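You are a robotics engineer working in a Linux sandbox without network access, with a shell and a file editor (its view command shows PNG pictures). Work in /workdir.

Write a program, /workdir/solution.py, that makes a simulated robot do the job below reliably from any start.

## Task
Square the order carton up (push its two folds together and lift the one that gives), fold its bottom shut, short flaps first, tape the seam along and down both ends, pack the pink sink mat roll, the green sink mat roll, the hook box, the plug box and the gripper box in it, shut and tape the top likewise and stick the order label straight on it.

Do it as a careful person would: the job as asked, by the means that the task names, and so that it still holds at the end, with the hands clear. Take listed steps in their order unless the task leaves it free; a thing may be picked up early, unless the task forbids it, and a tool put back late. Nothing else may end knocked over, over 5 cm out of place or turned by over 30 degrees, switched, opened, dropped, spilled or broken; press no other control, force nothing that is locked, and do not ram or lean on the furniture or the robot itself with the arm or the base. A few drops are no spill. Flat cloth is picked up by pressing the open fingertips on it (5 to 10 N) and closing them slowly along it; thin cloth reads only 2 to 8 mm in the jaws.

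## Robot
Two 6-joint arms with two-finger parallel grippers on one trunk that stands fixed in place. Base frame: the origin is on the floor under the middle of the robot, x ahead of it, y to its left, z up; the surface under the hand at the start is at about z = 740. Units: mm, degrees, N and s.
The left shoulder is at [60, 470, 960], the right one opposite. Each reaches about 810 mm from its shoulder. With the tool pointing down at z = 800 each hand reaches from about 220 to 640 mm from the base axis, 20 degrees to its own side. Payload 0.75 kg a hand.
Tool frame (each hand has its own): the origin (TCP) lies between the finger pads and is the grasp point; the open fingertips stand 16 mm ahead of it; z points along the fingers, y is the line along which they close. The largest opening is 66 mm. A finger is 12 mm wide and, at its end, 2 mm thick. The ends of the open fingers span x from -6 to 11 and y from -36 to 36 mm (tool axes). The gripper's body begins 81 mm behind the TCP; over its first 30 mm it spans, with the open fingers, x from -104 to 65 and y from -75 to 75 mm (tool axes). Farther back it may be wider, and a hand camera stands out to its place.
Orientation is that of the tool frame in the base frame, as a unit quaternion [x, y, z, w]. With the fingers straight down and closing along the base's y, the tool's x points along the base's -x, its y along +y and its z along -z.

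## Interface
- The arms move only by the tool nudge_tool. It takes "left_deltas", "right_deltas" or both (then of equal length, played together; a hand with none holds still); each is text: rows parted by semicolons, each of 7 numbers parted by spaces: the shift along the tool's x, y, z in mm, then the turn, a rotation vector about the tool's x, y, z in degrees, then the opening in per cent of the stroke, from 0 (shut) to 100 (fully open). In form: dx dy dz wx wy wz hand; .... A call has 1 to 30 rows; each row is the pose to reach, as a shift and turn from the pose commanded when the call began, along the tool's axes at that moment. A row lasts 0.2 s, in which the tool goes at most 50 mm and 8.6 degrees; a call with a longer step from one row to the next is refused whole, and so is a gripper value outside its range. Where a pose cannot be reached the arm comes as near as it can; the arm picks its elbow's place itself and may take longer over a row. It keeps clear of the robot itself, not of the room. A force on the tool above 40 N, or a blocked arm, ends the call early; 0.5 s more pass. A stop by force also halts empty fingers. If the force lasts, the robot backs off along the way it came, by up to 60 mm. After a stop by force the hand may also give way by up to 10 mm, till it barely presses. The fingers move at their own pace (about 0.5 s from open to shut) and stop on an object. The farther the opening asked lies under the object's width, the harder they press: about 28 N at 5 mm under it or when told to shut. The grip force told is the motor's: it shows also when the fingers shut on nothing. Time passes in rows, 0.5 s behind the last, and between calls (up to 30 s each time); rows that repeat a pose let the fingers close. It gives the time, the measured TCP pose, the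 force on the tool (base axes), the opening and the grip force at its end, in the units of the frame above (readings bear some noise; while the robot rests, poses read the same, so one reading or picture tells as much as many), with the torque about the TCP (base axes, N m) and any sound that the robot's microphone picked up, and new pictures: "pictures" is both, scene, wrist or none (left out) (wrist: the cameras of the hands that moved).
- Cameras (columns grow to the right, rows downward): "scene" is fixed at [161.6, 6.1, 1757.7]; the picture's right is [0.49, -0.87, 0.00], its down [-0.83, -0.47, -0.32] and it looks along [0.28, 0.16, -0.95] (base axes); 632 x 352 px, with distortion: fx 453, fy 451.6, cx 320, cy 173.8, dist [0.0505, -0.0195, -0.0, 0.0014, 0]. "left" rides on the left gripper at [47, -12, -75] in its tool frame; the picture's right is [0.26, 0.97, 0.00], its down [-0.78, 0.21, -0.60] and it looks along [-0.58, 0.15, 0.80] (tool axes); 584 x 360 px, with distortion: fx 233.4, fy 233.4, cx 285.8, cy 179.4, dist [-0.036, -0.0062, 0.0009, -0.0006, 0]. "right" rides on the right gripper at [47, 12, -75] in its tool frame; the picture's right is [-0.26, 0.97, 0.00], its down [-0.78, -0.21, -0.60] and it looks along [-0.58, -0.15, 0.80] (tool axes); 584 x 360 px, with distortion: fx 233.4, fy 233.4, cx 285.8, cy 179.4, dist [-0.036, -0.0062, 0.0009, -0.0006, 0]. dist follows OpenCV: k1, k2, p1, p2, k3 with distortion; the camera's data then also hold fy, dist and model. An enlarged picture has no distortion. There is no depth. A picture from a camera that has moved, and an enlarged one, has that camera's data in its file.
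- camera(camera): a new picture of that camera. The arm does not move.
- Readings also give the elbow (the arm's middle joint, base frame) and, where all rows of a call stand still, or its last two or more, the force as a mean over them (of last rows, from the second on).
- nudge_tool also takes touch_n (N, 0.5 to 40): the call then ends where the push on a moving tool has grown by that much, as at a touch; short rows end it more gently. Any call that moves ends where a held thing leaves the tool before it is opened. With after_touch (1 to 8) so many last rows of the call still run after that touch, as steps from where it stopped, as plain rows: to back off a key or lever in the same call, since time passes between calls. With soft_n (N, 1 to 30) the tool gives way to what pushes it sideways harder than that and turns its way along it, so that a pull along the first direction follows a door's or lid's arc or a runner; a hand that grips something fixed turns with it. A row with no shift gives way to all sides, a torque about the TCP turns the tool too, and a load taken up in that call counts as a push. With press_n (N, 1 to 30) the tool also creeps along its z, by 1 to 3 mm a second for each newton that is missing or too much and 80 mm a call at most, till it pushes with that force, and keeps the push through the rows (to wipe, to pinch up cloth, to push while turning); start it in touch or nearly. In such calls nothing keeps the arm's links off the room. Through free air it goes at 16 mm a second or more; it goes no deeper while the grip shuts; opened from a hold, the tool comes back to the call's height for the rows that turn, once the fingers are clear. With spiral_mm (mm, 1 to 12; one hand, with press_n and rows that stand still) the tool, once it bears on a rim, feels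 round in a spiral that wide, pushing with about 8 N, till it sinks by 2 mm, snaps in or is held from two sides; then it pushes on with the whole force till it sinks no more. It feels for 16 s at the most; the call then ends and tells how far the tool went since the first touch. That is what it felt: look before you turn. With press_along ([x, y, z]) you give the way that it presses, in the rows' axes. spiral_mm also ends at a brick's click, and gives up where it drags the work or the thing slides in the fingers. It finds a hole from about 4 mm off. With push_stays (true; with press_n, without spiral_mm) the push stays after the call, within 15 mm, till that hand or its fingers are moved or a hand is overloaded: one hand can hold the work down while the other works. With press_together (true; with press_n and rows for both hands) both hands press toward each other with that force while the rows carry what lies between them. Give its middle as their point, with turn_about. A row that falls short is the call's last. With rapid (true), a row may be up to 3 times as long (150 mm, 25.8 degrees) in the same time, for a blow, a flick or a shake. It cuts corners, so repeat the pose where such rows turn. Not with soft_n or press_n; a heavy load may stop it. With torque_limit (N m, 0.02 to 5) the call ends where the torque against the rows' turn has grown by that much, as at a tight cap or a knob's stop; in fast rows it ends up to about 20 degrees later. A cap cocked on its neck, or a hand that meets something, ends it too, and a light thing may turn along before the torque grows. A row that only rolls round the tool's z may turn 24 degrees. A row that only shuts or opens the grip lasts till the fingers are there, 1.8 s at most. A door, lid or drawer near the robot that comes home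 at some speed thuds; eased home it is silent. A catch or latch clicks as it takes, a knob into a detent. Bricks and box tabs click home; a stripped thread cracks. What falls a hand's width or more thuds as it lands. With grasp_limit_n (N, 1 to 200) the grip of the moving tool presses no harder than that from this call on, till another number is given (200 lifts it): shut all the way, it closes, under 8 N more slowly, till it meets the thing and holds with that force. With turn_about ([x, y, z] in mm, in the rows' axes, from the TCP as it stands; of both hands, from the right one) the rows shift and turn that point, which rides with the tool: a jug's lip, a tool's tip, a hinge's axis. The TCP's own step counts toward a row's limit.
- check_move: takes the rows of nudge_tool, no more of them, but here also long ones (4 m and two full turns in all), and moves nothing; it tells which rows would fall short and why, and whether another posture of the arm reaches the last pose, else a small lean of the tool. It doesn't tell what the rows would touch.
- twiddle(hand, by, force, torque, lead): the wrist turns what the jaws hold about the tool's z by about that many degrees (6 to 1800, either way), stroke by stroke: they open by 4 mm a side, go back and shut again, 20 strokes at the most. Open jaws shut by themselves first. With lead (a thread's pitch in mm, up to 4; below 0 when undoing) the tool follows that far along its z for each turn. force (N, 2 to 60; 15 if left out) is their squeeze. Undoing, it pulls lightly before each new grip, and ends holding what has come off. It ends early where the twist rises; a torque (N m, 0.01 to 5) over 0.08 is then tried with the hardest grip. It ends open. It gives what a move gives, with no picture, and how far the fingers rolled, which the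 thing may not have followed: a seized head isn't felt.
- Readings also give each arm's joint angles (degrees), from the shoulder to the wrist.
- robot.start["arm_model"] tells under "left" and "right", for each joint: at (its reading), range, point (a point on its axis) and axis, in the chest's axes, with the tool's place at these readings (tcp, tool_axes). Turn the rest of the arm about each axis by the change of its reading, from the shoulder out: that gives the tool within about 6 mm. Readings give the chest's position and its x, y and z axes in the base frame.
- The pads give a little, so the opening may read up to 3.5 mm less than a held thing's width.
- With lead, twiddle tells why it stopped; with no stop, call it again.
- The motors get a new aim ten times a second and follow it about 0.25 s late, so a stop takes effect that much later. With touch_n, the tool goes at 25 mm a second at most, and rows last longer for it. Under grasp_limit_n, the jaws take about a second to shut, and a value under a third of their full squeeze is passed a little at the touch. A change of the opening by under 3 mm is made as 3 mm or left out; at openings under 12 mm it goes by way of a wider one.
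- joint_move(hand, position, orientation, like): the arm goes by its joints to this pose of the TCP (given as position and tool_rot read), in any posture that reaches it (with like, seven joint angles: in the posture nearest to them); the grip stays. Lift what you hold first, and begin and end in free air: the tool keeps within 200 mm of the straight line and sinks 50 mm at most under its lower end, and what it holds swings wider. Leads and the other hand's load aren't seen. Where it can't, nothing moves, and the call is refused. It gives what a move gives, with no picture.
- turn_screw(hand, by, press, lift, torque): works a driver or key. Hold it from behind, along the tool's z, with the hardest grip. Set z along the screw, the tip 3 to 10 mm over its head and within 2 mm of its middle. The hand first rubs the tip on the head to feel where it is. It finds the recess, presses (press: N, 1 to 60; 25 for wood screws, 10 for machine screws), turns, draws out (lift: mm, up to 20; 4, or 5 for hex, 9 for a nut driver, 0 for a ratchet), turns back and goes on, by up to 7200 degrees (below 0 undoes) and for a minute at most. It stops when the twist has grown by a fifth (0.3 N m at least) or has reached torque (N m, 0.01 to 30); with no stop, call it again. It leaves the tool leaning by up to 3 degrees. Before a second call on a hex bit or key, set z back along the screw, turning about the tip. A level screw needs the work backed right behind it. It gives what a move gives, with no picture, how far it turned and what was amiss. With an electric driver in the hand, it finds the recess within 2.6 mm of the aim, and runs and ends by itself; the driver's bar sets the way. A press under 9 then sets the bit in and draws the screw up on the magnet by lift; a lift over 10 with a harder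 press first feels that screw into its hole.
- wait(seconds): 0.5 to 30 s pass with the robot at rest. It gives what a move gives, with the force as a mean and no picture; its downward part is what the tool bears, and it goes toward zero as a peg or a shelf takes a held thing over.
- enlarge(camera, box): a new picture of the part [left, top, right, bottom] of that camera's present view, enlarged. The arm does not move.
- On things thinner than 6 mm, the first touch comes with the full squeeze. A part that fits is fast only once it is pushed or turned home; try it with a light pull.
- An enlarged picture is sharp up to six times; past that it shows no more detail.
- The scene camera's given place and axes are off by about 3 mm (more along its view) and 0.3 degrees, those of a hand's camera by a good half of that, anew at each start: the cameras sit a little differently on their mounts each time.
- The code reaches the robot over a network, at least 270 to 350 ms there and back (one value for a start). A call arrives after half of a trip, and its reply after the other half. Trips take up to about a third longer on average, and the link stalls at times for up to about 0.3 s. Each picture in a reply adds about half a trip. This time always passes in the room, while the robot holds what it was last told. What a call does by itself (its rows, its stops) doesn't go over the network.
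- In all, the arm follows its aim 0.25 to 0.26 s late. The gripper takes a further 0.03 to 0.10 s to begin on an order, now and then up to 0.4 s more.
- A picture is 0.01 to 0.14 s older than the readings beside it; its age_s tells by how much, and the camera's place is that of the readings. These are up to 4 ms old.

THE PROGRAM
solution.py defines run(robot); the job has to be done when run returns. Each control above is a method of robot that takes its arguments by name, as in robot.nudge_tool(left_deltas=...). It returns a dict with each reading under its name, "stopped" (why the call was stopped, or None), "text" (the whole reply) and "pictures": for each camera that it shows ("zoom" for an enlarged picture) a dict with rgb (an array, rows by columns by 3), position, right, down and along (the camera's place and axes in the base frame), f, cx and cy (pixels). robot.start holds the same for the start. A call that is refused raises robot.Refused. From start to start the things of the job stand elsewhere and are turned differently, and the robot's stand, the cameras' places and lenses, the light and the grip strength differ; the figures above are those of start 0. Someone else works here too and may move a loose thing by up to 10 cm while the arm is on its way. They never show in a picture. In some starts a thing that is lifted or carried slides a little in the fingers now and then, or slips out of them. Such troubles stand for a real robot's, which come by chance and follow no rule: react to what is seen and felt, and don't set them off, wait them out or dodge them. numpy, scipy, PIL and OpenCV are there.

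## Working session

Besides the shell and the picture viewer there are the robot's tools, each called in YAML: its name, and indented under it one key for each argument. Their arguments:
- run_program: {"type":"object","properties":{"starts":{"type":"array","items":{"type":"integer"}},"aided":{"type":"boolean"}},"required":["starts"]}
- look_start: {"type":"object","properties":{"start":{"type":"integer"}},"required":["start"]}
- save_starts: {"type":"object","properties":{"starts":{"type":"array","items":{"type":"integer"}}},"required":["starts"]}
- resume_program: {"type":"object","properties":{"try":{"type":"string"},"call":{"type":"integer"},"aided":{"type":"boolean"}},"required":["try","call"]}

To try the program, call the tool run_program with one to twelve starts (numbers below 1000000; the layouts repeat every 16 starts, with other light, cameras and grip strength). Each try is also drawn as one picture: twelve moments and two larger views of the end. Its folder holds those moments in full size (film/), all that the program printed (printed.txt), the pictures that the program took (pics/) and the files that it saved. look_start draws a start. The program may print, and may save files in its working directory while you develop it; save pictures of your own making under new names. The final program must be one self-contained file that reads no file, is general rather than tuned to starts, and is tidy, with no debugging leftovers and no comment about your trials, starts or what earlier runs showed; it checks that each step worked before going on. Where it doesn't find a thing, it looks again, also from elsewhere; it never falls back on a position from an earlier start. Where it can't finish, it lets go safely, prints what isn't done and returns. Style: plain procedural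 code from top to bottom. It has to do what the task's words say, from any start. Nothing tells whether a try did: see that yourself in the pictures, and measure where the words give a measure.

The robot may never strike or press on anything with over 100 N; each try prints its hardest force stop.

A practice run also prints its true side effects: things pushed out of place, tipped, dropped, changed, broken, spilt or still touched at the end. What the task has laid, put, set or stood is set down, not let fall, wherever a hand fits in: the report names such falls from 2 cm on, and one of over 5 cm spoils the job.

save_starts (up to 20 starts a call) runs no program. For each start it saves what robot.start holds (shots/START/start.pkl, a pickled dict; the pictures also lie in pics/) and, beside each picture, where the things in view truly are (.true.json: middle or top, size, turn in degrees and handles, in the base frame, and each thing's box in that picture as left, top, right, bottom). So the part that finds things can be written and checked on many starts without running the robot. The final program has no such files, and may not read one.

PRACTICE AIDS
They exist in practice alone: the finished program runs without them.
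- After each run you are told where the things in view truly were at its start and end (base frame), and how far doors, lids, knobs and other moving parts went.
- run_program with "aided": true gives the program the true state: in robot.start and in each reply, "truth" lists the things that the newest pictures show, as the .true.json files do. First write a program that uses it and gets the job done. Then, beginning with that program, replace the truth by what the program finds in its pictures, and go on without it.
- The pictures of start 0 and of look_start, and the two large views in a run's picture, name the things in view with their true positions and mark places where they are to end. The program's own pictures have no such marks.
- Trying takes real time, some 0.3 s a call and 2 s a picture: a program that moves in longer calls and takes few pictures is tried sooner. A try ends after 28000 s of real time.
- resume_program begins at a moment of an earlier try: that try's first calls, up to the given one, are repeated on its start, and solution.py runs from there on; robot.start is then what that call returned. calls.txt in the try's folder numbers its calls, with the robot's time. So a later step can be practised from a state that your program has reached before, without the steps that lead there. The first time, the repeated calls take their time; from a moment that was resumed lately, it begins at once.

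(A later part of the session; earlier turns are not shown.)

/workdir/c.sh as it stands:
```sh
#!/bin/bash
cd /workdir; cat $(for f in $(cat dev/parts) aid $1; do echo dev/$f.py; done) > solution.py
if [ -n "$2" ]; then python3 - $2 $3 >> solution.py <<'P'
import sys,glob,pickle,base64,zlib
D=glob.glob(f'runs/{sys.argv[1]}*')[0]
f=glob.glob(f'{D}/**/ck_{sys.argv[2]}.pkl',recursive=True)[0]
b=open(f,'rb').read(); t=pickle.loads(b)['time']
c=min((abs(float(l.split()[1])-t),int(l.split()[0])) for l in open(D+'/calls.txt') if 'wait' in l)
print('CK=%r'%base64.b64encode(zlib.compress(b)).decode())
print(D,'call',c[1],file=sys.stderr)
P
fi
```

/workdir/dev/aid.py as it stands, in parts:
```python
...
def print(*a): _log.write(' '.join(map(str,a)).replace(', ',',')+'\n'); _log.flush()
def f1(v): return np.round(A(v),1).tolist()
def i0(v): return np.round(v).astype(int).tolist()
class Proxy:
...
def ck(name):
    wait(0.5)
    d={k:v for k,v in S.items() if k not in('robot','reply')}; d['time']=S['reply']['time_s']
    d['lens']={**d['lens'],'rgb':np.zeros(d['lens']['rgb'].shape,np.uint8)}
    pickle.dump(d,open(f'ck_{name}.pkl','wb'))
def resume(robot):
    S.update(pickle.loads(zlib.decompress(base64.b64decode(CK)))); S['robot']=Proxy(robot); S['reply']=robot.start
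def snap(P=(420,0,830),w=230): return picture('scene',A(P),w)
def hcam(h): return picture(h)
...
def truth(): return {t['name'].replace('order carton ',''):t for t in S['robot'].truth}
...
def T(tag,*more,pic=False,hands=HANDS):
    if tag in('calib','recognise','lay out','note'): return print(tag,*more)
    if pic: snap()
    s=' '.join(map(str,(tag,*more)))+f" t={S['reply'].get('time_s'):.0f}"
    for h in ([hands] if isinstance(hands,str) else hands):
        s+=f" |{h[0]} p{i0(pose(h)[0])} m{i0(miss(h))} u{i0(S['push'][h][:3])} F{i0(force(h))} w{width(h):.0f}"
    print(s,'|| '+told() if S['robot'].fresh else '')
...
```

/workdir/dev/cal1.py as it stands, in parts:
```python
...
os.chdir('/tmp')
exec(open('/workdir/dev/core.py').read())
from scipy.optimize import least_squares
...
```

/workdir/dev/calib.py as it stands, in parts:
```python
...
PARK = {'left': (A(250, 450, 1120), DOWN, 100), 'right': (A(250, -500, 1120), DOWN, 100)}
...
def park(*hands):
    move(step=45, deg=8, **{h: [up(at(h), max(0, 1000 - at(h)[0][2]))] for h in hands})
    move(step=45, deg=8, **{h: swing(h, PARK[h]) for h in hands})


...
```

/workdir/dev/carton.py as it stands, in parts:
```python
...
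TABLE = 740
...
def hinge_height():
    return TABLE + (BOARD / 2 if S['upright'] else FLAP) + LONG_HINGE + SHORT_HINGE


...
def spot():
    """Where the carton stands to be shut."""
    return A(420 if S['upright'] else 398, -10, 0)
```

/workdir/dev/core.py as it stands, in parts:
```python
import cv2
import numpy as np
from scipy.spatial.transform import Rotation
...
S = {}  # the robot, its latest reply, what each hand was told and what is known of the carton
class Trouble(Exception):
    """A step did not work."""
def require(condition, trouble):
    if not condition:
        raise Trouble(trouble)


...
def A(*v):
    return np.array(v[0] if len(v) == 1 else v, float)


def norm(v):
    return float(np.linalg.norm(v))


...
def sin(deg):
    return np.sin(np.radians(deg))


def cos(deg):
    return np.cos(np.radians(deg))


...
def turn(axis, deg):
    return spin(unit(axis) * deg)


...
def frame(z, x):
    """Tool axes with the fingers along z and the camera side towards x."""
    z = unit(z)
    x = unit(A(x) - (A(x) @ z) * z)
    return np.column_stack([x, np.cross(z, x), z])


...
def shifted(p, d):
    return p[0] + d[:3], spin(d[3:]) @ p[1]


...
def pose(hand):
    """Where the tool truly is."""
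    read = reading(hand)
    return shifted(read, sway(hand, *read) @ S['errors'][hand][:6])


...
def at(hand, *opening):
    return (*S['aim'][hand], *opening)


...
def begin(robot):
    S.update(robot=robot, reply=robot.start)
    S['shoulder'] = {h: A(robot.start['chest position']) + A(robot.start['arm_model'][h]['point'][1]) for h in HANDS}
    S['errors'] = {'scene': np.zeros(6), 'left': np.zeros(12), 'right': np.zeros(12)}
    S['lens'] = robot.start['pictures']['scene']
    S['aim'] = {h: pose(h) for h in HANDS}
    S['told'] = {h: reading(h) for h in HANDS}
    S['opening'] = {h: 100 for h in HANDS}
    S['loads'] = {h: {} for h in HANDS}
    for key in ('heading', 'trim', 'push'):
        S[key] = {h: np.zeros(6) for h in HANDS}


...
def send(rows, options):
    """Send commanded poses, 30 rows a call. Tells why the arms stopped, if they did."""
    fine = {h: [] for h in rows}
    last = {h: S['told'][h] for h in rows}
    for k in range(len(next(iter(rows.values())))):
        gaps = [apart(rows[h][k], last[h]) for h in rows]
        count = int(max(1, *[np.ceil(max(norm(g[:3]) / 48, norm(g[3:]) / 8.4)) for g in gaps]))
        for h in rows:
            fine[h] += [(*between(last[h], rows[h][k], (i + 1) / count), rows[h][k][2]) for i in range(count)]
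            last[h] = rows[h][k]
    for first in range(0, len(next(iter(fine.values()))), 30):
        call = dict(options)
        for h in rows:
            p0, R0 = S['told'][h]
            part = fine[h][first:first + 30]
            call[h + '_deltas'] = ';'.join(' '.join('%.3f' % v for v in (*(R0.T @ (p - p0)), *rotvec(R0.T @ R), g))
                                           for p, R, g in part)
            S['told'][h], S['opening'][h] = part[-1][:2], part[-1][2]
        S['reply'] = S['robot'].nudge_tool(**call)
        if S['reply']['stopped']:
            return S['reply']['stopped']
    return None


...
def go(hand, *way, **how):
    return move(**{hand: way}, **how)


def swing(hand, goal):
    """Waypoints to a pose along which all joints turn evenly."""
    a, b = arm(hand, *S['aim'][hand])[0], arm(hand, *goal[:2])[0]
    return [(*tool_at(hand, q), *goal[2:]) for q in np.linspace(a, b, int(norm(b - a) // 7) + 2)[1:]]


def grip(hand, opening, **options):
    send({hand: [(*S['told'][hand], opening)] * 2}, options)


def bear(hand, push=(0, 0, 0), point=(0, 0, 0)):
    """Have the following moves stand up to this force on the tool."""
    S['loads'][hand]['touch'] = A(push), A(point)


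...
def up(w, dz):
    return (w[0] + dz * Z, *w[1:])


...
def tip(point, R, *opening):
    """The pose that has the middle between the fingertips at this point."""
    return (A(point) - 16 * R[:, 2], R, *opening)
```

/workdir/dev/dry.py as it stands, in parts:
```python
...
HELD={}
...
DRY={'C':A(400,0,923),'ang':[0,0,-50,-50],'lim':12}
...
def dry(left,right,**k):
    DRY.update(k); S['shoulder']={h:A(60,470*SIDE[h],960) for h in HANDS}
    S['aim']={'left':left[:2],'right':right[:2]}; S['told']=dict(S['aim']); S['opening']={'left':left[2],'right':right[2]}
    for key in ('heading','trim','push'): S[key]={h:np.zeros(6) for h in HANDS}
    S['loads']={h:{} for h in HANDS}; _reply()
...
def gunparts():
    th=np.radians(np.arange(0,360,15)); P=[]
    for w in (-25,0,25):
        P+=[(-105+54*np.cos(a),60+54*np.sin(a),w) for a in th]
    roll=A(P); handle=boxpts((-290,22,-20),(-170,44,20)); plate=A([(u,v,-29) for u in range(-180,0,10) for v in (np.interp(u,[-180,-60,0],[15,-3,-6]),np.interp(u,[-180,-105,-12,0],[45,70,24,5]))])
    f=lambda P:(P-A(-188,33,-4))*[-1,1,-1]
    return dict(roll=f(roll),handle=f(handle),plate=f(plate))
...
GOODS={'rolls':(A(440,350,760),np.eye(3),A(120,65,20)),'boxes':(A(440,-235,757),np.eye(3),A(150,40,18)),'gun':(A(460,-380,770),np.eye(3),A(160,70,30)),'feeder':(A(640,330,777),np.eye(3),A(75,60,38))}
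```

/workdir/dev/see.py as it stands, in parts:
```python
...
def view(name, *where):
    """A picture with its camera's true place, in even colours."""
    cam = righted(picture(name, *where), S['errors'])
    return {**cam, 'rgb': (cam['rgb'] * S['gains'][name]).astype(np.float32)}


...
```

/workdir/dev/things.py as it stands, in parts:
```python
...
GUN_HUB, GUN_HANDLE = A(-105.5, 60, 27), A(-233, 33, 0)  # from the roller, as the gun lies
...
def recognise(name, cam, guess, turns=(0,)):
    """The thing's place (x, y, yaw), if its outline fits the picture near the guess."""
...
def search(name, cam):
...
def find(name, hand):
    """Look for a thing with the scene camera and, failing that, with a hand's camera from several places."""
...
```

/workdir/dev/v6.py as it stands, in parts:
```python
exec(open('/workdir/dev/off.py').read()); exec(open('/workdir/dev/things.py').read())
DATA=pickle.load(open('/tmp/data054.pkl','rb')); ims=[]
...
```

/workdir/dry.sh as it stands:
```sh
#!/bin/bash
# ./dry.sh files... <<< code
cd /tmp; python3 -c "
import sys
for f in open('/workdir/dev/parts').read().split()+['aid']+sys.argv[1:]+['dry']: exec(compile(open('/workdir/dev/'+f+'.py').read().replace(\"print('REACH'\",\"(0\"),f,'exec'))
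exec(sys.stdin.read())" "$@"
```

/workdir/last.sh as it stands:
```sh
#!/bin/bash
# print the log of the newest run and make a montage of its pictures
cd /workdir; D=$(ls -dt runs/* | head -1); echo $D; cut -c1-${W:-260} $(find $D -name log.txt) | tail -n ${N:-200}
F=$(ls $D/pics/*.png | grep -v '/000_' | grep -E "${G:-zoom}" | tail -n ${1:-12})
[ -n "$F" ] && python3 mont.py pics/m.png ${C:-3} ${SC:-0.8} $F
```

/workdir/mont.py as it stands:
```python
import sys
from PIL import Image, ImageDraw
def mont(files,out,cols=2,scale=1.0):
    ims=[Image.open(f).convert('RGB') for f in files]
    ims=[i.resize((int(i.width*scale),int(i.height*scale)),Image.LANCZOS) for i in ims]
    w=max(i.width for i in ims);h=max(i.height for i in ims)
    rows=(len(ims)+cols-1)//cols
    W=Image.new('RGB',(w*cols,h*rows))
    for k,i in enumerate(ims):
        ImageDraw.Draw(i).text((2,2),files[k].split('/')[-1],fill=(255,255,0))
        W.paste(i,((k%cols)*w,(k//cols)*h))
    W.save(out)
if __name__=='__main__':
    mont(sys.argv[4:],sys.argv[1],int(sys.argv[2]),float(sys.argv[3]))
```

```bash
cd /workdir
cut -c1-170 runs/043*/log.txt | grep -v roller | head -20; for r in 050 051 052; do echo == $r; cut -c1-150 runs/$r*/log.txt | grep -v '^    roller' | sed 's/|l p[^|]*|/|/' | head -24; grep -A14 '^def run' runs/$r*/solution.py | cut -c1-330| grep -v CK= ; done
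```

```text
   >> right joints allow a turn about the tool's z of: [100.0, -240.0] | stops so far: 3, the hardest at 42 N
   >> right joints allow a turn about the tool's z of: [100.0, -250.0] | heard: rip | stops so far: 3, the hardest at 42 N
press t=314 |l p[402,-17,943] m[-3,1,0] u[-4,6,-27] F[0,0,11] w66 |r p[544,-20,1074] m[0,0,0] u[-2,0,6] F[14,5,-5] w22 || BB=90 FB=90 LB=90 RB=90 sh=88 l[513,-21,876] r[2
   >> right joints allow a turn about the tool's z of: [90.0, -250.0] | heard: rip | stops so far: 3, the hardest at 42 N
z-25 t=316 |l p[402,-17,943] m[-3,1,0] u[-4,6,-27] F[1,-1,11] w66 |r p[540,-16,1094] m[-3,3,-1] u[-2,-4,6] F[5,1,-8] w22 || BB=90 FB=90 LB=90 RB=90 sh=88 l[513,-21,876] r
   >> right joints allow a turn about the tool's z of: [90.0, -250.0] | stops so far: 3, the hardest at 42 N
z-5 t=318 |l p[402,-17,943] m[-3,1,0] u[-4,6,-27] F[0,-1,10] w66 |r p[539,-18,1114] m[-4,1,0] u[-2,-5,7] F[5,2,-9] w22 || BB=90 FB=90 LB=90 RB=90 sh=88 l[513,-21,876] r[2
   >> right joints allow a turn about the tool's z of: [90.0, -250.0] | stops so far: 3, the hardest at 42 N
136,14 t=321 |l p[402,-17,943] m[-3,1,0] u[-4,6,-27] F[0,-2,10] w66 |r p[544,-22,1131] m[1,-3,-2] u[-2,-1,9] F[0,-1,-7] w22 || BB=90 FB=90 LB=90 RB=90 sh=88 l[513,-21,876
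   >> right joints allow a turn about the tool's z of: [90.0, -250.0] | stops so far: 3, the hardest at 42 N
128,20 t=323 |l p[402,-17,943] m[-3,1,0] u[-4,6,-27] F[1,-2,10] w66 |r p[535,-19,1143] m[0,0,4] u[-2,-2,6] F[13,6,-2] w22 || BB=90 FB=90 LB=90 RB=90 sh=88 l[513,-21,876] 
   >> right joints allow a turn about the tool's z of: [90.0, -250.0] | stops so far: 3, the hardest at 42 N
116,18 t=325 |l p[402,-17,943] m[-3,1,0] u[-4,6,-27] F[1,-1,11] w66 |r p[524,-20,1137] m[0,-1,0] u[-3,-1,5] F[12,6,-3] w22 || BB=90 FB=90 LB=90 RB=90 sh=88 l[513,-21,876]
   >> right joints allow a turn about the tool's z of: [90.0, -250.0] | heard: rip | stops so far: 3, the hardest at 42 N
110,12 t=327 |l p[402,-17,942] m[-3,1,0] u[-4,6,-27] F[1,-2,10] w66 |r p[518,-23,1136] m[1,-3,5] u[-3,2,5] F[10,4,0] w22 || BB=90 FB=90 LB=90 RB=90 sh=88 l[513,-21,876] r
   >> right joints allow a turn about the tool's z of: [90.0, -260.0] | heard: rip | stops so far: 3, the hardest at 42 N
100,12 t=328 |l p[402,-17,942] m[-3,1,0] u[-4,6,-27] F[0,-2,10] w66 |r p[521,-20,1134] m[-3,0,5] u[-1,2,5] F[-7,-4,2] w22 || BB=90 FB=90 LB=90 RB=90 sh=88 l[513,-21,876] 
   >> right joints allow a turn about the tool's z of: [90.0, -250.0] | stops so far: 3, the hardest at 42 N
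88,12 t=330 |l p[402,-17,942] m[-3,1,0] u[-4,6,-27] F[1,-3,11] w66 |r p[515,-22,1133] m[3,-2,4] u[-4,3,5] F[9,3,4] w22 || BB=90 FB=90 LB=90 RB=90 sh=88 l[513,-21,876] r[2
   >> right joints allow a turn about the tool's z of: [90.0, -250.0] | heard: rip | stops so far: 3, the hardest at 42 N
== 050
a t=368 |r p[132,-43,1043] m[4,-1,0] u[0,1,-4] F[-2,0,0] w22 || BB=90 FB=90 LB=90 RB=90 sh=88 l[513,
-135,-32,52,4 t=371 |r p[129,-42,1036] m[1,0,-3] u[0,2,-1] F[-4,0,-2] w22 || BB=90 FB=90 LB=90 RB=90 
-135,-35,52,5 t=372 |r p[134,-42,1038] m[5,0,2] u[0,2,-3] F[-2,-1,-1] w22 || BB=90 FB=90 LB=90 RB=90 
-135,-38,52,6 t=374 |r p[135,-41,1034] m[7,0,1] u[0,2,-4] F[-4,1,0] w22 || BB=90 FB=90 LB=90 RB=90 sh
   >> heard: rip
-135,-41,52,7 t=376 |r p[138,-42,1031] m[9,0,1] u[0,2,-5] F[-4,1,0] w23 || BB=90 FB=90 LB=90 RB=90 sh
-135,-44,58,7 t=378 |r p[131,-42,1012] m[17,0,-1] u[0,3,-4] F[-3,0,0] w24 || BB=90 FB=90 LB=90 RB=90 
-135,-46,64,7 t=380 |r p[117,-42,995] m[15,0,0] u[0,3,-4] F[-3,0,0] w24 || BB=90 FB=90 LB=90 RB=90 sh
-135,-48,70,7 t=382 |r p[105,-42,978] m[14,0,1] u[0,3,-5] F[-4,1,-1] w24 || BB=90 FB=90 LB=90 RB=90 s
def run(robot):
    resume(robot)
    C,e,t=box(); C=C+6*Z-6*t
    for x,z,l,p,n in ((-127,12,52,3,90),(-138,8,52,0,135),(-139,-4,52,0,180),(-135,-12,52,3,180),(-135,-28,52,3,180)):
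        roll(C,e,x,z,l,p,n)
    RZ('a'); ck('m')
    for x,z,l,p,n in ((-135,-32,52,4,180),(-135,-35,52,5,180),(-135,-38,52,6,180),(-135,-41,52,7,180),(-135,-44,58,7,180),(-135,-46,64,7,180),(-135,-48,70,7,180)):
        roll(C,e,x,z,l,p,n); RZ(f'{x},{z},{l},{p}')
== 051
a t=368 |r p[87,-15,1022] m[-1,0,-1] u[3,0,-2] F[-1,-4,-3] w22 || BB=90 FB=90 LB=90 RB=90 sh=88 l[513
   >> heard: rip
-4 t=370 |r p[101,-16,1021] m[7,-1,-1] u[3,1,-2] F[-6,-4,-3] w23 || BB=90 FB=90 LB=90 RB=90 sh=88 r[
-8 t=371 |r p[103,-15,1017] m[10,0,0] u[3,1,-1] F[-5,0,-2] w23 || BB=90 FB=90 LB=90 RB=90 sh=88 r[269
-12 t=372 |r p[103,-14,1015] m[10,1,1] u[3,0,-3] F[-4,0,-2] w23 || BB=90 FB=90 LB=90 RB=90 sh=88 r[2
-16 t=373 |r p[103,-15,1010] m[10,0,1] u[3,1,-4] F[-3,1,0] w23 || BB=90 FB=90 LB=90 RB=90 sh=88 r[269
   >> heard: rip
-20 t=374 |r p[103,-14,1004] m[10,0,-1] u[3,0,-2] F[-4,1,-1] w23 || BB=90 FB=90 LB=90 RB=90 sh=88 r[2
 t=374 |r p[103,-14,1004] m[10,0,-1] u[3,0,-2] F[-4,1,-1] w23 || BB=90 FB=90 LB=90 RB=90 sh=88 r[269,
-24 t=376 |r p[105,-15,1002] m[11,0,1] u[3,1,-3] F[-3,0,0] w23 || BB=90 FB=90 LB=90 RB=90 sh=88 r[269
-28 t=377 |r p[103,-14,997] m[10,0,0] u[3,1,-3] F[-5,0,1] w23 || BB=90 FB=90 LB=90 RB=90 sh=88 r[269,
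-32 t=378 |r p[105,-14,994] m[11,1,1] u[3,0,-4] F[-5,0,-1] w23 || BB=90 FB=90 LB=90 RB=90 sh=88 r[26
-36 t=379 |r p[104,-15,990] m[11,0,1] u[3,1,-4] F[-4,0,0] w23 || BB=90 FB=90 LB=90 RB=90 sh=88 r[269
-40 t=380 |r p[104,-15,985] m[10,0,-1] u[3,1,-3] F[-5,0,-1] w23 || BB=90 FB=90 LB=90 RB=90 sh=88 r[26
 t=380 |r p[104,-15,985] m[10,0,-1] u[3,1,-3] F[-5,0,-1] w23 || BB=90 FB=90 LB=90 RB=90 sh=88 r[269,-
-44 t=382 |r p[104,-14,982] m[11,1,0] u[3,1,-4] F[-4,0,0] w23 || BB=90 FB=90 LB=90 RB=90 sh=88 r[269,
-48 t=383 |r p[105,-14,978] m[12,0,1] u[3,1,-4] F[-4,1,0] w23 || BB=90 FB=90 LB=90 RB=90 sh=88 r[269
-52 t=384 |r p[104,-15,973] m[11,0,-1] u[3,1,-3] F[-4,1,-1] w23 || BB=90 FB=90 LB=90 RB=90 sh=88 r[26
-56 t=385 |r p[104,-15,969] m[11,0,0] u[3,1,-3] F[-3,1,0] w23 || BB=90 FB=90 LB=90 RB=90 sh=88 r[269,
-60 t=386 |r p[104,-14,966] m[11,1,0] u[3,1,-3] F[-4,2,-1] w23 || BB=90 FB=90 LB=90 RB=90 sh=88 r[269
 t=386 |r p[104,-14,966] m[11,1,0] u[3,1,-3] F[-4,2,-1] w23 || BB=90 FB=90 LB=90 RB=90 sh=88 r[269,-3
def run(robot):
    resume(robot)
    C,e,t=box(); C=C+6*Z-4*t
    for x,z,l,p,n,tw in ((-127,12,55,3,90,0),(-142,12,62,0,135,0),(-144,0,68,0,180,15),(-140,-3,68,0,180,15)):
        roll2(C,e,x,z,l,p,n,tw)
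    RZ('a')
    for z in range(-4,-62,-4):
        roll2(C,e,-135,z,68,6,180,15); GL(f'{z}',zoom=False,side=False)
        if z%20==0: RZ('')
== 052
   >> heard: rip
(-135,-32,68,5,180) t=373 |r p[104,-41,998] m[10,0,0] u[0,2,-4] F[-2,1,0] w23 || BB=90 FB=90 LB=90 RB
(-135,-46,68,5,180) t=375 |r p[104,-41,984] m[10,0,0] u[0,2,-4] F[-1,0,-1] w23 || BB=90 FB=90 LB=90 R
(-135,-46,50,3,180) t=379 |r p[142,-38,1028] m[9,1,-1] u[0,2,-3] F[-1,0,-9] w23 || BB=90 FB=90 LB=90 
(-135,-46,40,3,180) t=381 |r p[170,-39,1048] m[9,-1,0] u[0,3,-3] F[0,0,-8] w23 || BB=90 FB=90 LB=90 R
(-137,-46,32,3,180) t=383 |r p[192,-38,1061] m[9,0,1] u[0,3,-4] F[-1,-1,-7] w23 || BB=90 FB=90 LB=90 
(-140,-46,24,3,180) t=386 |r p[210,-36,1069] m[5,1,1] u[0,3,-5] F[-4,-3,-3] w23 || BB=90 FB=90 LB=90 
(-142,-46,16,3,180) t=388 |r p[230,-34,1076] m[1,2,4] u[0,1,-8] F[-7,-3,-1] w23 || BB=90 FB=90 LB=90
(-160,-46,40,0,180) t=393 |r p[135,-40,1042] m[0,0,-6] u[0,1,-2] F[0,3,-6] w23 || BB=90 FB=90 LB=90 R
(-160,-46,40,0,180,30) t=397 |r p[133,43,1024] m[1,0,0] u[0,1,-2] F[-1,-5,-3] w22 || BB=90 FB=90 LB=9
   >> right hand out of reach, approached as far as the arm can: row 5 (row 5: joint 4 at its end (1 is at the shoulder); short by 4.0 mm and 5.0 degr
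(-160,-46,40,0,180,0,-30) t=399 |r p[141,31,1033] m[-8,23,-15] u[7,-21,12] F[2,6,-4] w22 || BB=90 FB=
(-160,-46,40,0,180,0,25) t=404 |r p[178,-59,1087] m[33,21,39] u[-12,-19,-12] F[-5,-3,-4] w22 || BB=90
   >> heard: snap
(-190,-90,10,0,180) t=408 |r p[188,-16,1040] m[-13,22,10] u[1,-22,-12] F[-3,-1,3] w22 || BB=90 FB=90
def run(robot):
    resume(robot)
    C,e,t=box(); C=C+6*Z-4*t
    for a in ((-135,-32,68,5,180),(-135,-46,68,5,180),(-135,-46,50,3,180),(-135,-46,40,3,180),(-137,-46,32,3,180),(-140,-46,24,3,180),(-142,-46,16,3,180),(-160,-46,40,0,180),(-160,-46,40,0,180,30),(-160,-46,40,0,180,0,-30),(-160,-46,40,0,180,0,25),(-190,-90,10,0,180)):
        roll2(C,e,*a); RZ(f'{a}')
```

```bash
cd /workdir; python3 - <<'E'
s=open('dev/core.py').read()
s=s.replace("""        S['reply'] = S['robot'].nudge_tool(**call)
""","""        S['reply'] = S['robot'].nudge_tool(**call)
        S['heard'] += re.findall(r'\\b(rip|snap|thud)\\b', S['reply']['text'])
""").replace("import cv2\n","import re\n\nimport cv2\n").replace("S.update(robot=robot, reply=robot.start)","S.update(robot=robot, reply=robot.start, heard=[])")
open('dev/core.py','w').write(s)
s=open('dev/aid.py').read()
s=s.replace("S['robot']=Proxy(robot); S['reply']=robot.start","S['robot']=Proxy(robot); S['reply']=robot.start; S.setdefault('heard',[])")
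open('dev/aid.py','w').write(s)
s=open('dev/things.py').read()
s+='''

def hover(name, hand, over):
    """Bring the hand to over(place) and look at the thing from there, until it lies where it was last seen."""
    place = find(name, hand)
    for _ in range(5):
        go(hand, *swing(hand, over(place)), step=40, fix=1)
        cam = view(hand)
        seen = recognise(name, cam, place)
        seen = search(name, cam) if seen is None else seen
        if seen is not None and norm(seen - place) < 12:
            return seen
        if seen is None:
            park(hand)
        place = find(name, hand) if seen is None else seen
    raise Trouble(f'the {name} could not be made out from close by')
'''
open('dev/things.py','w').write(s)
E
cat > dev/tape.py <<'E'


# ---------------------------------------------------------------- taping

# The gun's axes: from the handle to the roller, from the roller to the blade, and up as it lies.
FLIP = np.diag([-1.0, 1, -1])
GUN_GRIP = A(-188, 33, -4)
ROLLER = -FLIP @ GUN_GRIP


def gun_pose(roller, axes, *opening):
    return (A(roller) + axes @ GUN_GRIP, axes @ FLIP, *opening)


def gun_rolled(place, angle, *opening):
    """The gun rolled up from its place by this angle, with its nose on the table."""
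    flat = turn(Z, place[2])
    roller = A(*place[:2], 0) - flat @ GUN_HUB - angle / 2 * X
    roller[2] = TABLE + 12 * sin(angle) + 29 * cos(angle)
    return gun_pose(roller, turn(turn(Z, place[2] + 25) @ X, angle) @ flat, *opening)


def gun_upright(lean, e=X, twist=0):
    t = np.cross(Z, e)
    return turn(e, -twist) @ turn(t, -lean) @ np.column_stack([-Z, e, -t])


def roll_gun(place, angles):
    for angle in angles:
        S['loads']['right']['gun'] = -4.5 * Z * min(1, 0.6 + angle / 150) * (angle > 0), A(-68, 12, -4) * min(1, angle / 62)
        go('right', gun_rolled(place, angle), step=10, deg=4, give=0)


def take_gun():
    """Roll the gun up about its nose, since it would swivel in the fingers if lifted flat."""
    place = hover('tape gun', 'right', lambda place: up(gun_rolled(place, 0, 90), 110))
    S.setdefault('gun home', place)
    go('right', up(gun_rolled(place, 0), 45), fix=1)
    go('right', gun_rolled(place, 0), step=10, fix=1)
    grip('right', 0)
    T('gun')
    require(17 < width('right') < 28, 'the tape gun was missed')
    roll_gun(place, (8, 20, 35, 50, 62))
    go('right', shifted(gun_rolled(place, 80), A(0, 0, 80, 0, 0, 0)), gun_pose((540, -300, 900), gun_upright(0)), step=20, deg=5)
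    T('gun up')


def put_gun_back():
    place = S['gun home']
    go('right', gun_pose((540, -300, 900), gun_upright(0)), shifted(gun_rolled(place, 80), A(0, 0, 80, 0, 0, 0)), step=20, deg=5)
    go('right', up(gun_rolled(place, 62), 20), step=20, deg=5, fix=1)
    roll_gun(place, (62, 50, 35, 20, 8, 0))
    T('gun down')
    grip('right', 90)
    go('right', up(at('right'), 110), step=15, give=0)
    park('right')


def tape():
    """Roll the tape up the far wall, along the seam and down the near wall, and tear it off."""
    def roll(x, z, lean, press=0, facing=Z, twist=0, step=6):
        bear('right', press * facing, ROLLER)
        go('right', gun_pose(top + x * e + z * Z, gun_upright(lean, e, twist)), step=step, deg=4, give=25, free=facing if press else None)
        T('roll', x, z, press, i0((pose('right')[0] + pose('right')[1] @ ROLLER - top) @ np.column_stack([e, t, Z])), hands='right')

    C, e, t = place()
    top = C + 6 * Z
    go('right', gun_pose(top + 165 * e - 200 * t + 20 * Z, gun_upright(5, e)), gun_pose(top + 165 * e - 38 * Z, gun_upright(5, e)), step=20, fix=1)
    hcam('right')
    for press in (0, 3, 5, 6):
        roll(137, -38, 5, press, e)
    for z in (-22, -8):
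        roll(136, z, 5, 5, e)
    for x, z in ((138, 14), (128, 20), (112, 18)):
        roll(x, z, 5)
    for x in (110, 94, 76):
        roll(x, 12, 0, 7)
    snap(top)
    R = turn(e, -45) @ frame(-Z, -e)
    go('left', up(at('left'), 5), step=5, give=0)
    go('left', shifted(at('left'), A(-10, 10, 30, 0, 0, 0)), tip(top + 10 * e + 68 * t + 40 * Z, R, 0), step=15, fix=1)
    go('left', tip(top + 10 * e + 64 * t + 3 * Z, R), step=10, give=0)
    bear('left', 10 * Z, 16 * Z)
    go('left', tip(top + 10 * e + 64 * t, R), step=10, give=0)
    T('hold')
    for x, lean in ((40, 0), (0, 5), (-40, 15), (-80, 30), (-105, 42), (-118, 52)):
        roll(x, 12, lean, 6, step=10)
    snap(top)
    roll(-142, 12, 62)
    roll(-144, -4, 68, twist=14)
    for z in (-8, -18, -28, -38):
        roll(-135, z, 68, 6, -e, 14)
    snap(top - 120 * e, 120)
    for x, z, lean in ((-155, -30, 60), (-170, 10, 45), (-170, 45, 30), (-180, 70, 20)):
        roll(x, z, lean, twist=10, step=10)
    bear('left')
    go('left', up(at('left'), 60), step=15, give=0)
    park('left')
    go('right', gun_pose(top - 170 * e - 150 * t + 80 * Z, gun_upright(10)), step=20, deg=5)
E
echo "core see carton calib things open_up close tape" > dev/parts
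cat >> dev/dry.py <<'E'
def hover(name,hand,over):
    p=DRY['things'][name]; go(hand,*swing(hand,over(p))); return p
DRY['things']={'tape gun':A(492,-345,0)}
E
./dry.sh <<'E'
for upr in (False,True):
  S['upright']=upr; C=spot()+hinge_height()*Z; S['carton']=A(*C[:2],0,90)
  dry(tip(C+15*X+6*Z,frame(sin(30)*X-cos(30)*Z,-X),100),PARK['right'],ang=[90]*4,C=C,more={k:v for k,v in GOODS.items() if k!='gun'}); HELD.clear()
  width=lambda h:22
  take_gun(); HELD['right']=gunparts(); tape(); HELD.clear(); put_gun_back(); print()
E
```

```text
hover:103 r:405[0,99,16]
take_gun:38 r:375[0,52,16]
take_gun:39 r:365[0,43,16] r.f-table=9
take_gun:40 r:363[0,37,16] r.f-table=9
roll_gun:31 r:365[12,42,9]
roll_gun:31 r:373[24,52,12]
roll_gun:31 r:390[33,67,23]
roll_gun:31 r:411[39,82,30]
roll_gun:31 r:431[43,93,33]
take_gun:44 r:529[89,116,75]
tape:68 r:595[92,91,86]!!
roll:63 r:590[94,63,84] r.plate-farW=6 r.plate-farF=8 r.plate-leftF=9
roll:63 r:571[94,62,77] r.plate-farW=6 r.plate-farF=8 r.plate-leftF=9
roll:63 r:571[94,62,77] r.plate-farW=6 r.plate-farF=8 r.plate-leftF=9
roll:63 r:571[94,62,77] r.plate-farW=6 r.plate-farF=8 r.plate-leftF=9
roll:63 r:574[94,62,79] r.plate-farW=6 r.plate-farF=7 r.plate-leftF=8
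roll:63 r:577[92,62,82] r.plate-farW=6 r.plate-farF=8 r.plate-leftF=9
roll:63 r:585[91,62,87] r.plate-leftF=12
roll:63 r:582[90,62,86]
roll:63 r:574[92,61,84]
roll:63 r:574[92,61,88]
roll:63 r:570[93,61,87]
roll:63 r:556[95,60,83]
tape:80 l:562[28,72,69]
tape:81 l:561[48,74,69]
tape:82 l:461[52,49,10]
tape:84 l:453[52,46,5]
roll:63 r:539[98,59,79]
roll:63 r:510[103,58,73]
roll:63 r:467[110,55,61]
roll:63 r:415[123,50,42]
roll:63 r:359[137,44,15]
roll:63 r:323[150,41,28]
roll:63 r:303[166,44,52]
roll:63 r:316[166,41,57]
roll:63 r:316[164,27,56]
roll:63 r:314[164,29,56]
roll:63 r:311[165,31,57]
roll:63 r:308[166,33,58]
roll:63 r:307[167,33,56]
roll:63 r:343[165,32,47]
roll:63 r:387[141,20,41]
roll:63 r:415[100,22,71]
tape:97 l:473[50,52,15]
park:15 l:473[45,52,15]
park:16 l:468[42,104,15]
tape:99 r:402[97,56,68]
put_gun_back:50 r:529[97,116,75]
put_gun_back:51 r:452[48,111,31]
roll_gun:31 r:431[43,94,33]
roll_gun:31 r:424[42,89,32]
roll_gun:31 r:406[38,78,28]
roll_gun:31 r:385[31,63,21]
roll_gun:31 r:370[21,48,8]
roll_gun:31 r:364[6,39,16] r.f-table=9
put_gun_back:54 r:363[0,37,16] r.f-table=9
put_gun_back:55 r:381[0,56,16]
park:15 r:435[0,79,16]
park:16 r:432[0,104,13]

hover:103 r:405[0,99,16]
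take_gun:38 r:375[0,52,16]
take_gun:39 r:365[0,43,16] r.f-table=9
take_gun:40 r:363[0,37,16] r.f-table=9
roll_gun:31 r:365[12,42,9]
roll_gun:31 r:373[24,52,12]
roll_gun:31 r:390[33,67,23]
roll_gun:31 r:411[39,82,30]
roll_gun:31 r:431[43,93,33]
take_gun:44 r:529[89,116,75]
tape:68 r:604[94,91,83]!!
roll:63 r:599[97,64,79]!! r.plate-farW=6 r.plate-farF=8 r.plate-leftF=9
roll:63 r:579[97,64,70] r.plate-farW=6 r.plate-farF=8 r.plate-leftF=9
roll:63 r:579[97,64,70] r.plate-farW=6 r.plate-farF=8 r.plate-leftF=9
roll:63 r:579[97,64,70] r.plate-farW=6 r.plate-farF=8 r.plate-leftF=9
roll:63 r:579[97,64,72] r.plate-farW=6 r.plate-farF=7 r.plate-leftF=8
roll:63 r:581[96,63,74] r.plate-farW=6 r.plate-farF=8 r.plate-leftF=9
roll:63 r:585[95,63,78] r.plate-leftF=12
roll:63 r:581[94,63,77]
roll:63 r:573[97,63,74]
roll:63 r:575[96,63,78]
roll:63 r:570[97,63,77]
roll:63 r:555[99,62,73]
tape:80 l:555[30,62,72]
tape:81 l:552[56,63,72]
tape:82 l:458[61,43,8]
tape:84 l:456[61,41,9]
roll:63 r:537[103,62,69]
roll:63 r:506[109,61,62]
roll:63 r:461[117,60,48]
roll:63 r:404[130,57,28]
roll:63 r:343[142,56,19]
roll:63 r:307[152,58,36]
roll:63 r:288[164,62,54]
roll:63 r:301[165,60,60]
roll:63 r:302[164,44,59]
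roll:63 r:302[164,46,59]
roll:63 r:301[164,48,60]
roll:63 r:301[164,49,61] r.plate-plat=10 r.rail-plat=11
roll:63 r:300[165,51,59]
roll:63 r:316[164,49,50]
roll:63 r:353[152,36,22]
roll:63 r:376[128,30,36]
tape:97 l:465[59,46,6]
park:15 l:489[49,55,15]
park:16 l:484[42,104,15]
tape:99 r:363[117,63,47]
put_gun_back:50 r:529[104,116,75]
put_gun_back:51 r:452[48,111,31]
roll_gun:31 r:431[43,94,33]
roll_gun:31 r:424[42,89,32]
roll_gun:31 r:406[38,78,28]
roll_gun:31 r:385[31,63,21]
roll_gun:31 r:370[21,48,8]
roll_gun:31 r:364[6,39,16] r.f-table=9
put_gun_back:54 r:363[0,37,16] r.f-table=9
put_gun_back:55 r:381[0,56,16]
park:15 r:435[0,79,16]
park:16 r:432[0,104,13]
```

```bash
cd /workdir; sed -i 's/top + 165 \* e - 200 \* t + 20 \* Z/top + 155 * e - 200 * t + 20 * Z/; s/top + 165 \* e - 38 \* Z/top + 155 * e - 38 * Z/' dev/tape.py
cat > dev/e35.py <<'E'
def run(robot):
    resume(robot); print([k for k in robot.start])
    take_gun(); hcam('right'); ck('i'); tape(); snap(); ck('j'); put_gun_back(); snap(A(400,0,900),160); ck('k')
E
./c.sh e35 059 h
```

```text
runs/059_start1 call 185
```

resume_program:
  try: "059_start1"
  call: 185
  aided: true

```text
start 1: the program ran to its end; ended at 532 s after 79 calls; force stops 0; side effects: none; picture: runs/060_start1/film.png
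truly, at the start (base frame, mm): sink mat roll middle [464.0, 300.0, 760.0], turned -169.0 degrees; order carton inside top [351.0, 92.0, 828.0], turned -93.0 degrees; sink mat roll middle [426.0, 419.0, 760.0], turned 2.0 degrees; hook box middle [350.0, -241.0, 757.0], turned -23.0 degrees; plug box middle [447.0, -239.0, 757.0], turned -1.0 degrees; gripper box middle [533.0, -231.0, 755.0], turned 5.0 degrees; order label middle [645.0, 316.0, 815.0], turned -77.0 degrees; order carton back bottom flap middle [294.0, -75.0, 752.0], turned to 0.0 degrees (shut 90.0, open 0.0); order carton back wall middle [388.0, -80.0, 752.0], turned to 178.0 degrees (shut 90.0, open 0.0); order carton back top flap middle [482.0, -84.0, 752.0], turned to 0.0 degrees (shut 90.0, open 0.0); order carton left bottom flap middle [308.0, 129.0, 749.0], turned to 0.0 degrees (shut 90.0, open 0.0); order carton front bottom flap middle [302.0, 94.0, 742.0], turned to 0.0 degrees (shut 90.0, open 0.0); order carton left wall middle [397.0, 125.0, 749.0], turned to 2.0 degrees (shut 90.0, open 0.0); order carton front top flap middle [490.0, 86.0, 742.0], turned to 0.0 degrees (shut 90.0, open 0.0); order carton left top flap middle [487.0, 121.0, 749.0], turned to 0.0 degrees (shut 90.0, open 0.0); red tape gun middle [454.0, -369.0, 769.0], turned -5.0 degrees
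truly, at the end (base frame, mm): order carton middle [403.0, 66.0, 876.0], turned 176.0 degrees; sink mat roll middle [464.0, 300.0, 760.0], turned -169.0 degrees; order carton inside top [396.0, -21.0, 921.0], turned 176.0 degrees; sink mat roll middle [426.0, 419.0, 760.0], turned 2.0 degrees; hook box middle [350.0, -241.0, 757.0], turned -23.0 degrees; plug box middle [446.0, -254.0, 757.0], turned -9.0 degrees; gripper box middle [533.0, -231.0, 755.0], turned 5.0 degrees; order label middle [645.0, 316.0, 815.0], turned -77.0 degrees; door lever middle [139.0, 672.0, 1021.0], turned to -0.0 degrees (shut 0.0, open 40.0); stock tape roll middle [430.0, 530.0, 764.0], turned -90.0 degrees
truly, parts that move: order carton back bottom flap turns from 90 (shut) to 0 (open) degrees: 0 at the start, -104.8 to 90.3 on the way, 47.1 at the end; order carton back wall turns from 90 (shut) to 0 (open) degrees: 178 at the start, 89.1 to 178 on the way, 89.9 at the end; order carton back top flap turns from 90 (shut) to 0 (open) degrees: 0 at the start, -1.8 to 1.2 on the way, -1.8 at the end; order carton left bottom flap turns from 90 (shut) to 0 (open) degrees: 0 at the start, 0 to 125 on the way, 87.3 at the end; order carton front bottom flap turns from 90 (shut) to 0 (open) degrees: 0 at the start, -109.5 to 90.3 on the way, 45.5 at the end; order carton left wall turns from 90 (shut) to 0 (open) degrees: 2 at the start, 2 to 90.9 on the way, 90.1 at the end; order carton front top flap turns from 90 (shut) to 0 (open) degrees: 0 at the start, 0 to 2.7 on the way, 2.6 at the end; order carton left top flap turns from 90 (shut) to 0 (open) degrees: 0 at the start, 0 to 0 on the way, 0 at the end
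```

```bash
cd /workdir; G='zoom|right' W=150 C=4 SC=0.65 ./last.sh 12 2>&1 | grep -v -E '^STOP|^left_'
```

```text
runs/060_start1
['stopped','text','time_s','left_position','left_tool_rot','left_force','left_mean force','left_wrist_torque','left_gripper_width','left_finger_force'
recognise tape gun scene [494.6,-360.2,356.1] 74.0 93.0
recognise tape gun right [489.8,-363.9,354.0] 66.0 70.0
gun t=412 |l p[407,-15,948] m[2,1,5] u[-13,6,-40] F[7,-6,18] w66 |r p[405,-380,764] m[0,2,-1] u[0,0,0] F[5,0,0] w22 || BB=90 FB=90 LB=90 RB=90 sh=90
gun up t=424 |l p[407,-15,948] m[2,1,5] u[-13,6,-40] F[4,-2,17] w66 |r p[567,-301,1097] m[-6,-5,9] u[0,0,0] F[-8,0,-5] w22 || BB=90 FB=90 LB=90 RB=90 
roll 137 -38 0 [138,-1,-45] t=434 |r p[554,-26,1074] m[2,-1,-7] u[-2,1,7] F[11,5,-5] w22 || BB=90 FB=90 LB=90 RB=90 sh=90
roll 137 -38 3 [128,1,-41] t=435 |r p[552,-24,1077] m[-1,1,-4] u[-2,0,11] F[9,2,-7] w22 || BB=90 FB=90 LB=90 RB=90 sh=90
roll 137 -38 5 [122,7,-37] t=436 |r p[544,-17,1082] m[-9,8,0] u[-2,-7,10] F[6,1,-7] w23 || BB=90 FB=90 LB=90 RB=90 sh=90
roll 137 -38 6 [118,5,-34] t=437 |r p[539,-18,1084] m[-14,7,3] u[-3,-13,7] F[14,6,-6] w23 || BB=90 FB=90 LB=90 RB=90 sh=90
   >> heard: rip
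roll 136 -22 5 [117,-2,-20] t=438 |r p[536,-25,1099] m[-15,0,2] u[-3,-12,5] F[8,2,-7] w23 || BB=90 FB=90 LB=90 RB=90 sh=90
roll 136 -8 5 [116,-3,-11] t=440 |r p[537,-25,1108] m[-14,0,-4] u[-2,-10,9] F[3,1,-7] w23 || BB=90 FB=90 LB=90 RB=90 sh=90
roll 138 14 0 [144,-14,4] t=441 |r p[555,-38,1124] m[1,-13,-9] u[-4,2,18] F[0,0,-8] w22 || BB=90 FB=90 LB=90 RB=90 sh=90
roll 128 20 0 [128,4,29] t=443 |r p[540,-22,1148] m[-4,3,9] u[0,0,9] F[8,4,-4] w22 || BB=90 FB=90 LB=90 RB=90 sh=90
roll 112 18 0 [113,0,21] t=444 |r p[530,-24,1140] m[2,-1,3] u[-2,0,6] F[10,6,-4] w22 || BB=90 FB=90 LB=90 RB=90 sh=90
roll 110 12 7 [113,-1,18] t=446 |r p[541,-27,1136] m[-2,-3,7] u[0,3,6] F[-7,-4,3] w22 || BB=90 FB=90 LB=90 RB=90 sh=90
roll 94 12 7 [97,-1,18] t=447 |r p[530,-25,1135] m[4,-2,6] u[-4,5,6] F[9,4,5] w22 || BB=90 FB=90 LB=90 RB=90 sh=90
roll 76 12 7 [75,0,18] t=449 |r p[507,-21,1135] m[-1,0,6] u[-3,5,6] F[9,4,5] w22 || BB=90 FB=90 LB=90 RB=90 sh=90
hold t=456 |l p[415,56,941] m[0,-1,0] u[0,0,0] F[3,0,15] w0 |r p[504,-18,1135] m[-5,3,6] u[-3,5,6] F[4,2,3] w22 || BB=48 FB=90 LB=90 RB=90 sh=90
roll 40 12 6 [39,2,18] t=458 |r p[472,-18,1135] m[0,1,6] u[-3,3,6] F[8,4,3] w22 || BB=48 FB=90 LB=90 RB=90 sh=90
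   >> heard: snap
roll 0 12 6 [-1,-1,18] t=460 |r p[417,-16,1137] m[1,-2,6] u[-3,5,6] F[6,3,4] w22 || BB=48 FB=90 LB=90 RB=90 sh=90
roll -40 12 6 [-43,2,18] t=463 |r p[341,-7,1137] m[-2,2,6] u[-1,3,6] F[5,4,5] w22 || BB=48 FB=90 LB=90 RB=90 sh=90
roll -80 12 6 [-83,-1,15] t=465 |r p[254,-3,1124] m[-1,-1,4] u[0,4,6] F[4,4,3] w22 || BB=48 FB=90 LB=90 RB=90 sh=90
roll -105 12 6 [-103,-1,12] t=468 |r p[198,3,1104] m[4,0,1] u[-4,4,6] F[4,4,2] w22 || BB=48 FB=90 LB=90 RB=90 sh=90
roll -118 12 6 [-121,0,7] t=470 |r p[153,7,1079] m[-1,1,-3] u[-3,4,6] F[1,1,6] w22 || BB=48 FB=90 LB=90 RB=90 sh=90
roll -142 12 0 [-140,6,19] t=473 |r p[106,12,1061] m[-2,2,2] u[-1,1,4] F[0,1,0] w22 || BB=48 FB=90 LB=90 RB=90 sh=90 in[397,-16,921],175
roll -144 -4 0 [-141,6,-3] t=475 |r p[99,38,1022] m[2,3,0] u[-3,-1,4] F[2,-5,-4] w22 || BB=48 FB=90 LB=90 RB=90 sh=90 in[397,-16,921],175
   >> right hand out of reach,approached as far as the arm can: row 1 (row 1: joint 4 at its end (1 is at the shoulder); short by 8.0 mm and 2.0 degre
roll -135 -8 6 [-136,6,1] t=476 |r p[101,37,1021] m[-4,3,3] u[-4,-4,1] F[0,4,-3] w22 || BB=48 FB=90 LB=90 RB=90 sh=90 in[397,-16,921],175
roll -135 -18 6 [-134,1,-10] t=478 |r p[106,33,1018] m[1,-1,9] u[-4,-3,-8] F[-3,1,-1] w22 || BB=48 FB=90 LB=90 RB=90 sh=90 in[397,-16,921],175
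roll -135 -28 6 [-133,3,-27] t=479 |r p[106,35,997] m[0,1,-1] u[-4,-4,-8] F[-3,1,0] w22 || BB=48 FB=90 LB=90 RB=90 sh=90 in[397,-17,921],175
roll -135 -38 6 [-133,1,-37] t=480 |r p[106,34,988] m[1,-1,0] u[-4,-4,-8] F[-2,1,-1] w22 || BB=48 FB=90 LB=90 RB=90 sh=90 in[397,-17,921],175
   >> right hand out of reach,approached as far as the arm can: row 2 (row 2: joint 4 at its end (1 is at the shoulder); short by 8.0 mm and 2.0 degre
roll -155 -30 0 [-161,4,-47] t=482 |r p[86,34,991] m[-15,3,-28] u[11,-7,21] F[2,2,-7] w22 || BB=48 FB=90 FT=3 LB=90 RB=90 sh=90 in[397,-17,921],175
roll -170 10 0 [-172,12,23] t=485 |r p[114,44,1100] m[-9,9,7] u[17,-14,11] F[0,0,-9] w22 || BB=48 FB=90 FT=3 LB=90 RB=90 sh=90 in[397,-17,921],175
roll -170 45 0 [-168,5,51] t=487 |r p[161,41,1153] m[-6,5,3] u[19,-15,7] F[0,2,-6] w22 || BB=48 FB=90 FT=3 LB=90 RB=90 sh=90 in[397,-17,921],175
roll -180 70 0 [-179,2,72] t=489 |r p[181,40,1183] m[-8,4,0] u[20,-14,5] F[-1,-2,-7] w22 || BB=48 FB=90 FT=3 LB=90 RB=90 sh=90 in[397,-17,921],175
   >> heard: snap
MISS right [ 15. -20.   4.   2.   5.  -4.] [ 4.  4. -2.] time_s: 498.8
MISS right [-38. -22. -24.   1.   3.  -3.] [ 7. -2. -6.] time_s: 509.7
MISS right [-34. -19. -18.   0.   2.  -3.] [ 6. -2. -8.] time_s: 511.4
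MISS right [-29. -13. -14.   0.   1.  -1.] [ 6. -1. -7.] time_s: 512.4
gun down t=521 |l p[245,451,1109] m[-5,1,-11] u[0,0,0] F[1,-1,0] w66 |r p[435,-372,775] m[30,10,10] u[0,0,0] F[-3,-2,0] w22 || BB=47 LB=87 sh=90 in[39
MISS right [-12. -11. -10.   0.  -0.   1.] [ 0. -1. -2.] time_s: 527.0
```

View /workdir/pics/m.png

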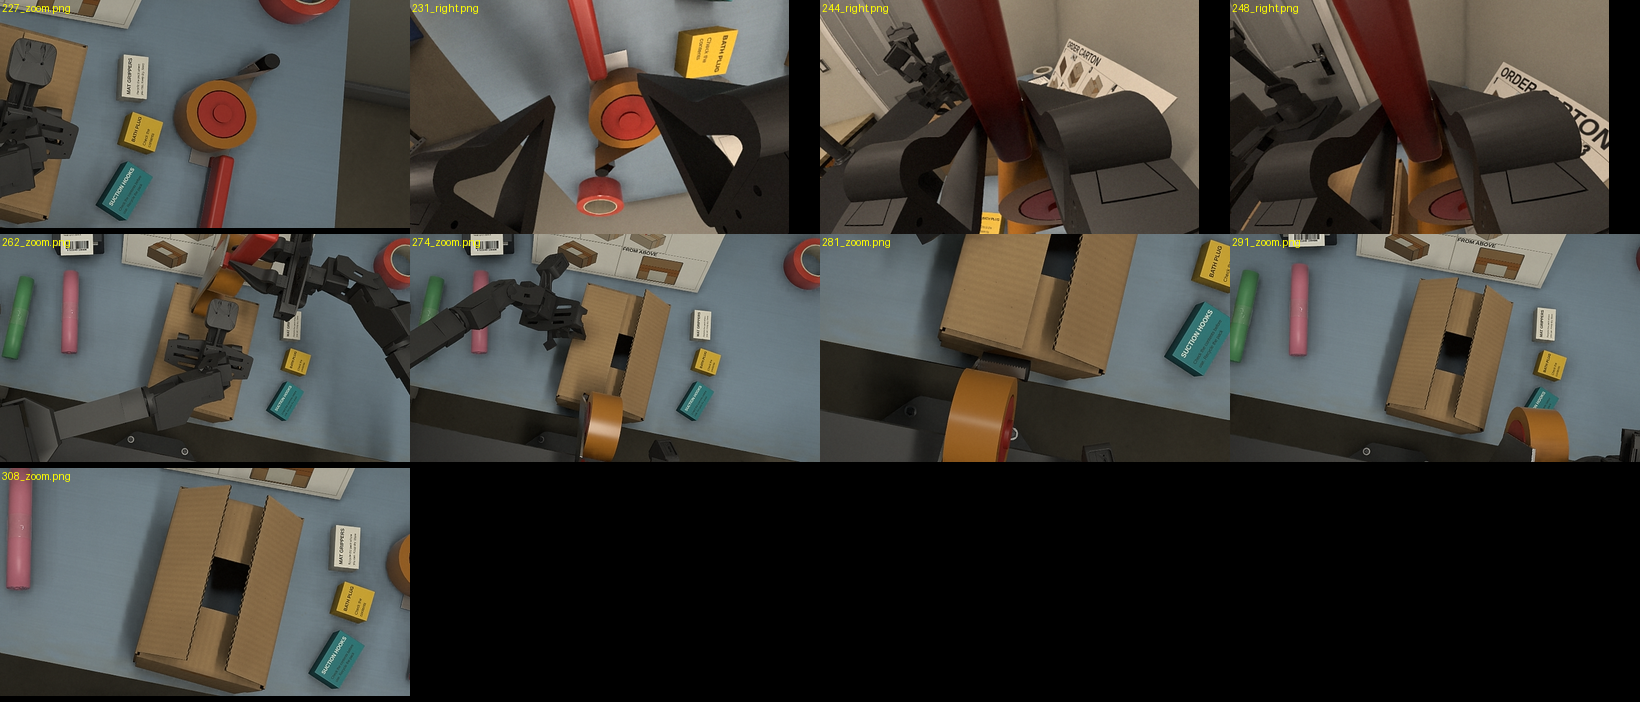

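```bash
cd /workdir; cat >> dev/aid.py <<'E'
def GUN():
    g=truth().get('red tape gun'); p,R=pose('right')
    if not g: return 'nogun'
    return f"handle{f1(R.T@(A(g['handles'][0])-p))} centre{f1(R.T@(A(g['centre'])-p))}"
E
cat > dev/e36.py <<'E'
def run(robot):
    resume(robot); C,e,t=place(); top=C+6*Z
    snap(A(560,-300,1000),150); print(GUN(),truth().get('red tape gun'))
    go('right', gun_pose(top + 140 * e - 200 * t + 40 * Z, gun_upright(5, e)), gun_pose(top + 140 * e + 30 * Z, gun_upright(5, e)), step=20, fix=1)
    a=view('left'); print(GUN()); b=view('scene',top+140*e+100*Z,120); print(GUN()); hcam('right')
    pickle.dump(([a,b],pose('right'),truth()),open('gun.pkl','wb'))
E
./c.sh e36 060 i
```

```text
runs/060_start1 call 204
```

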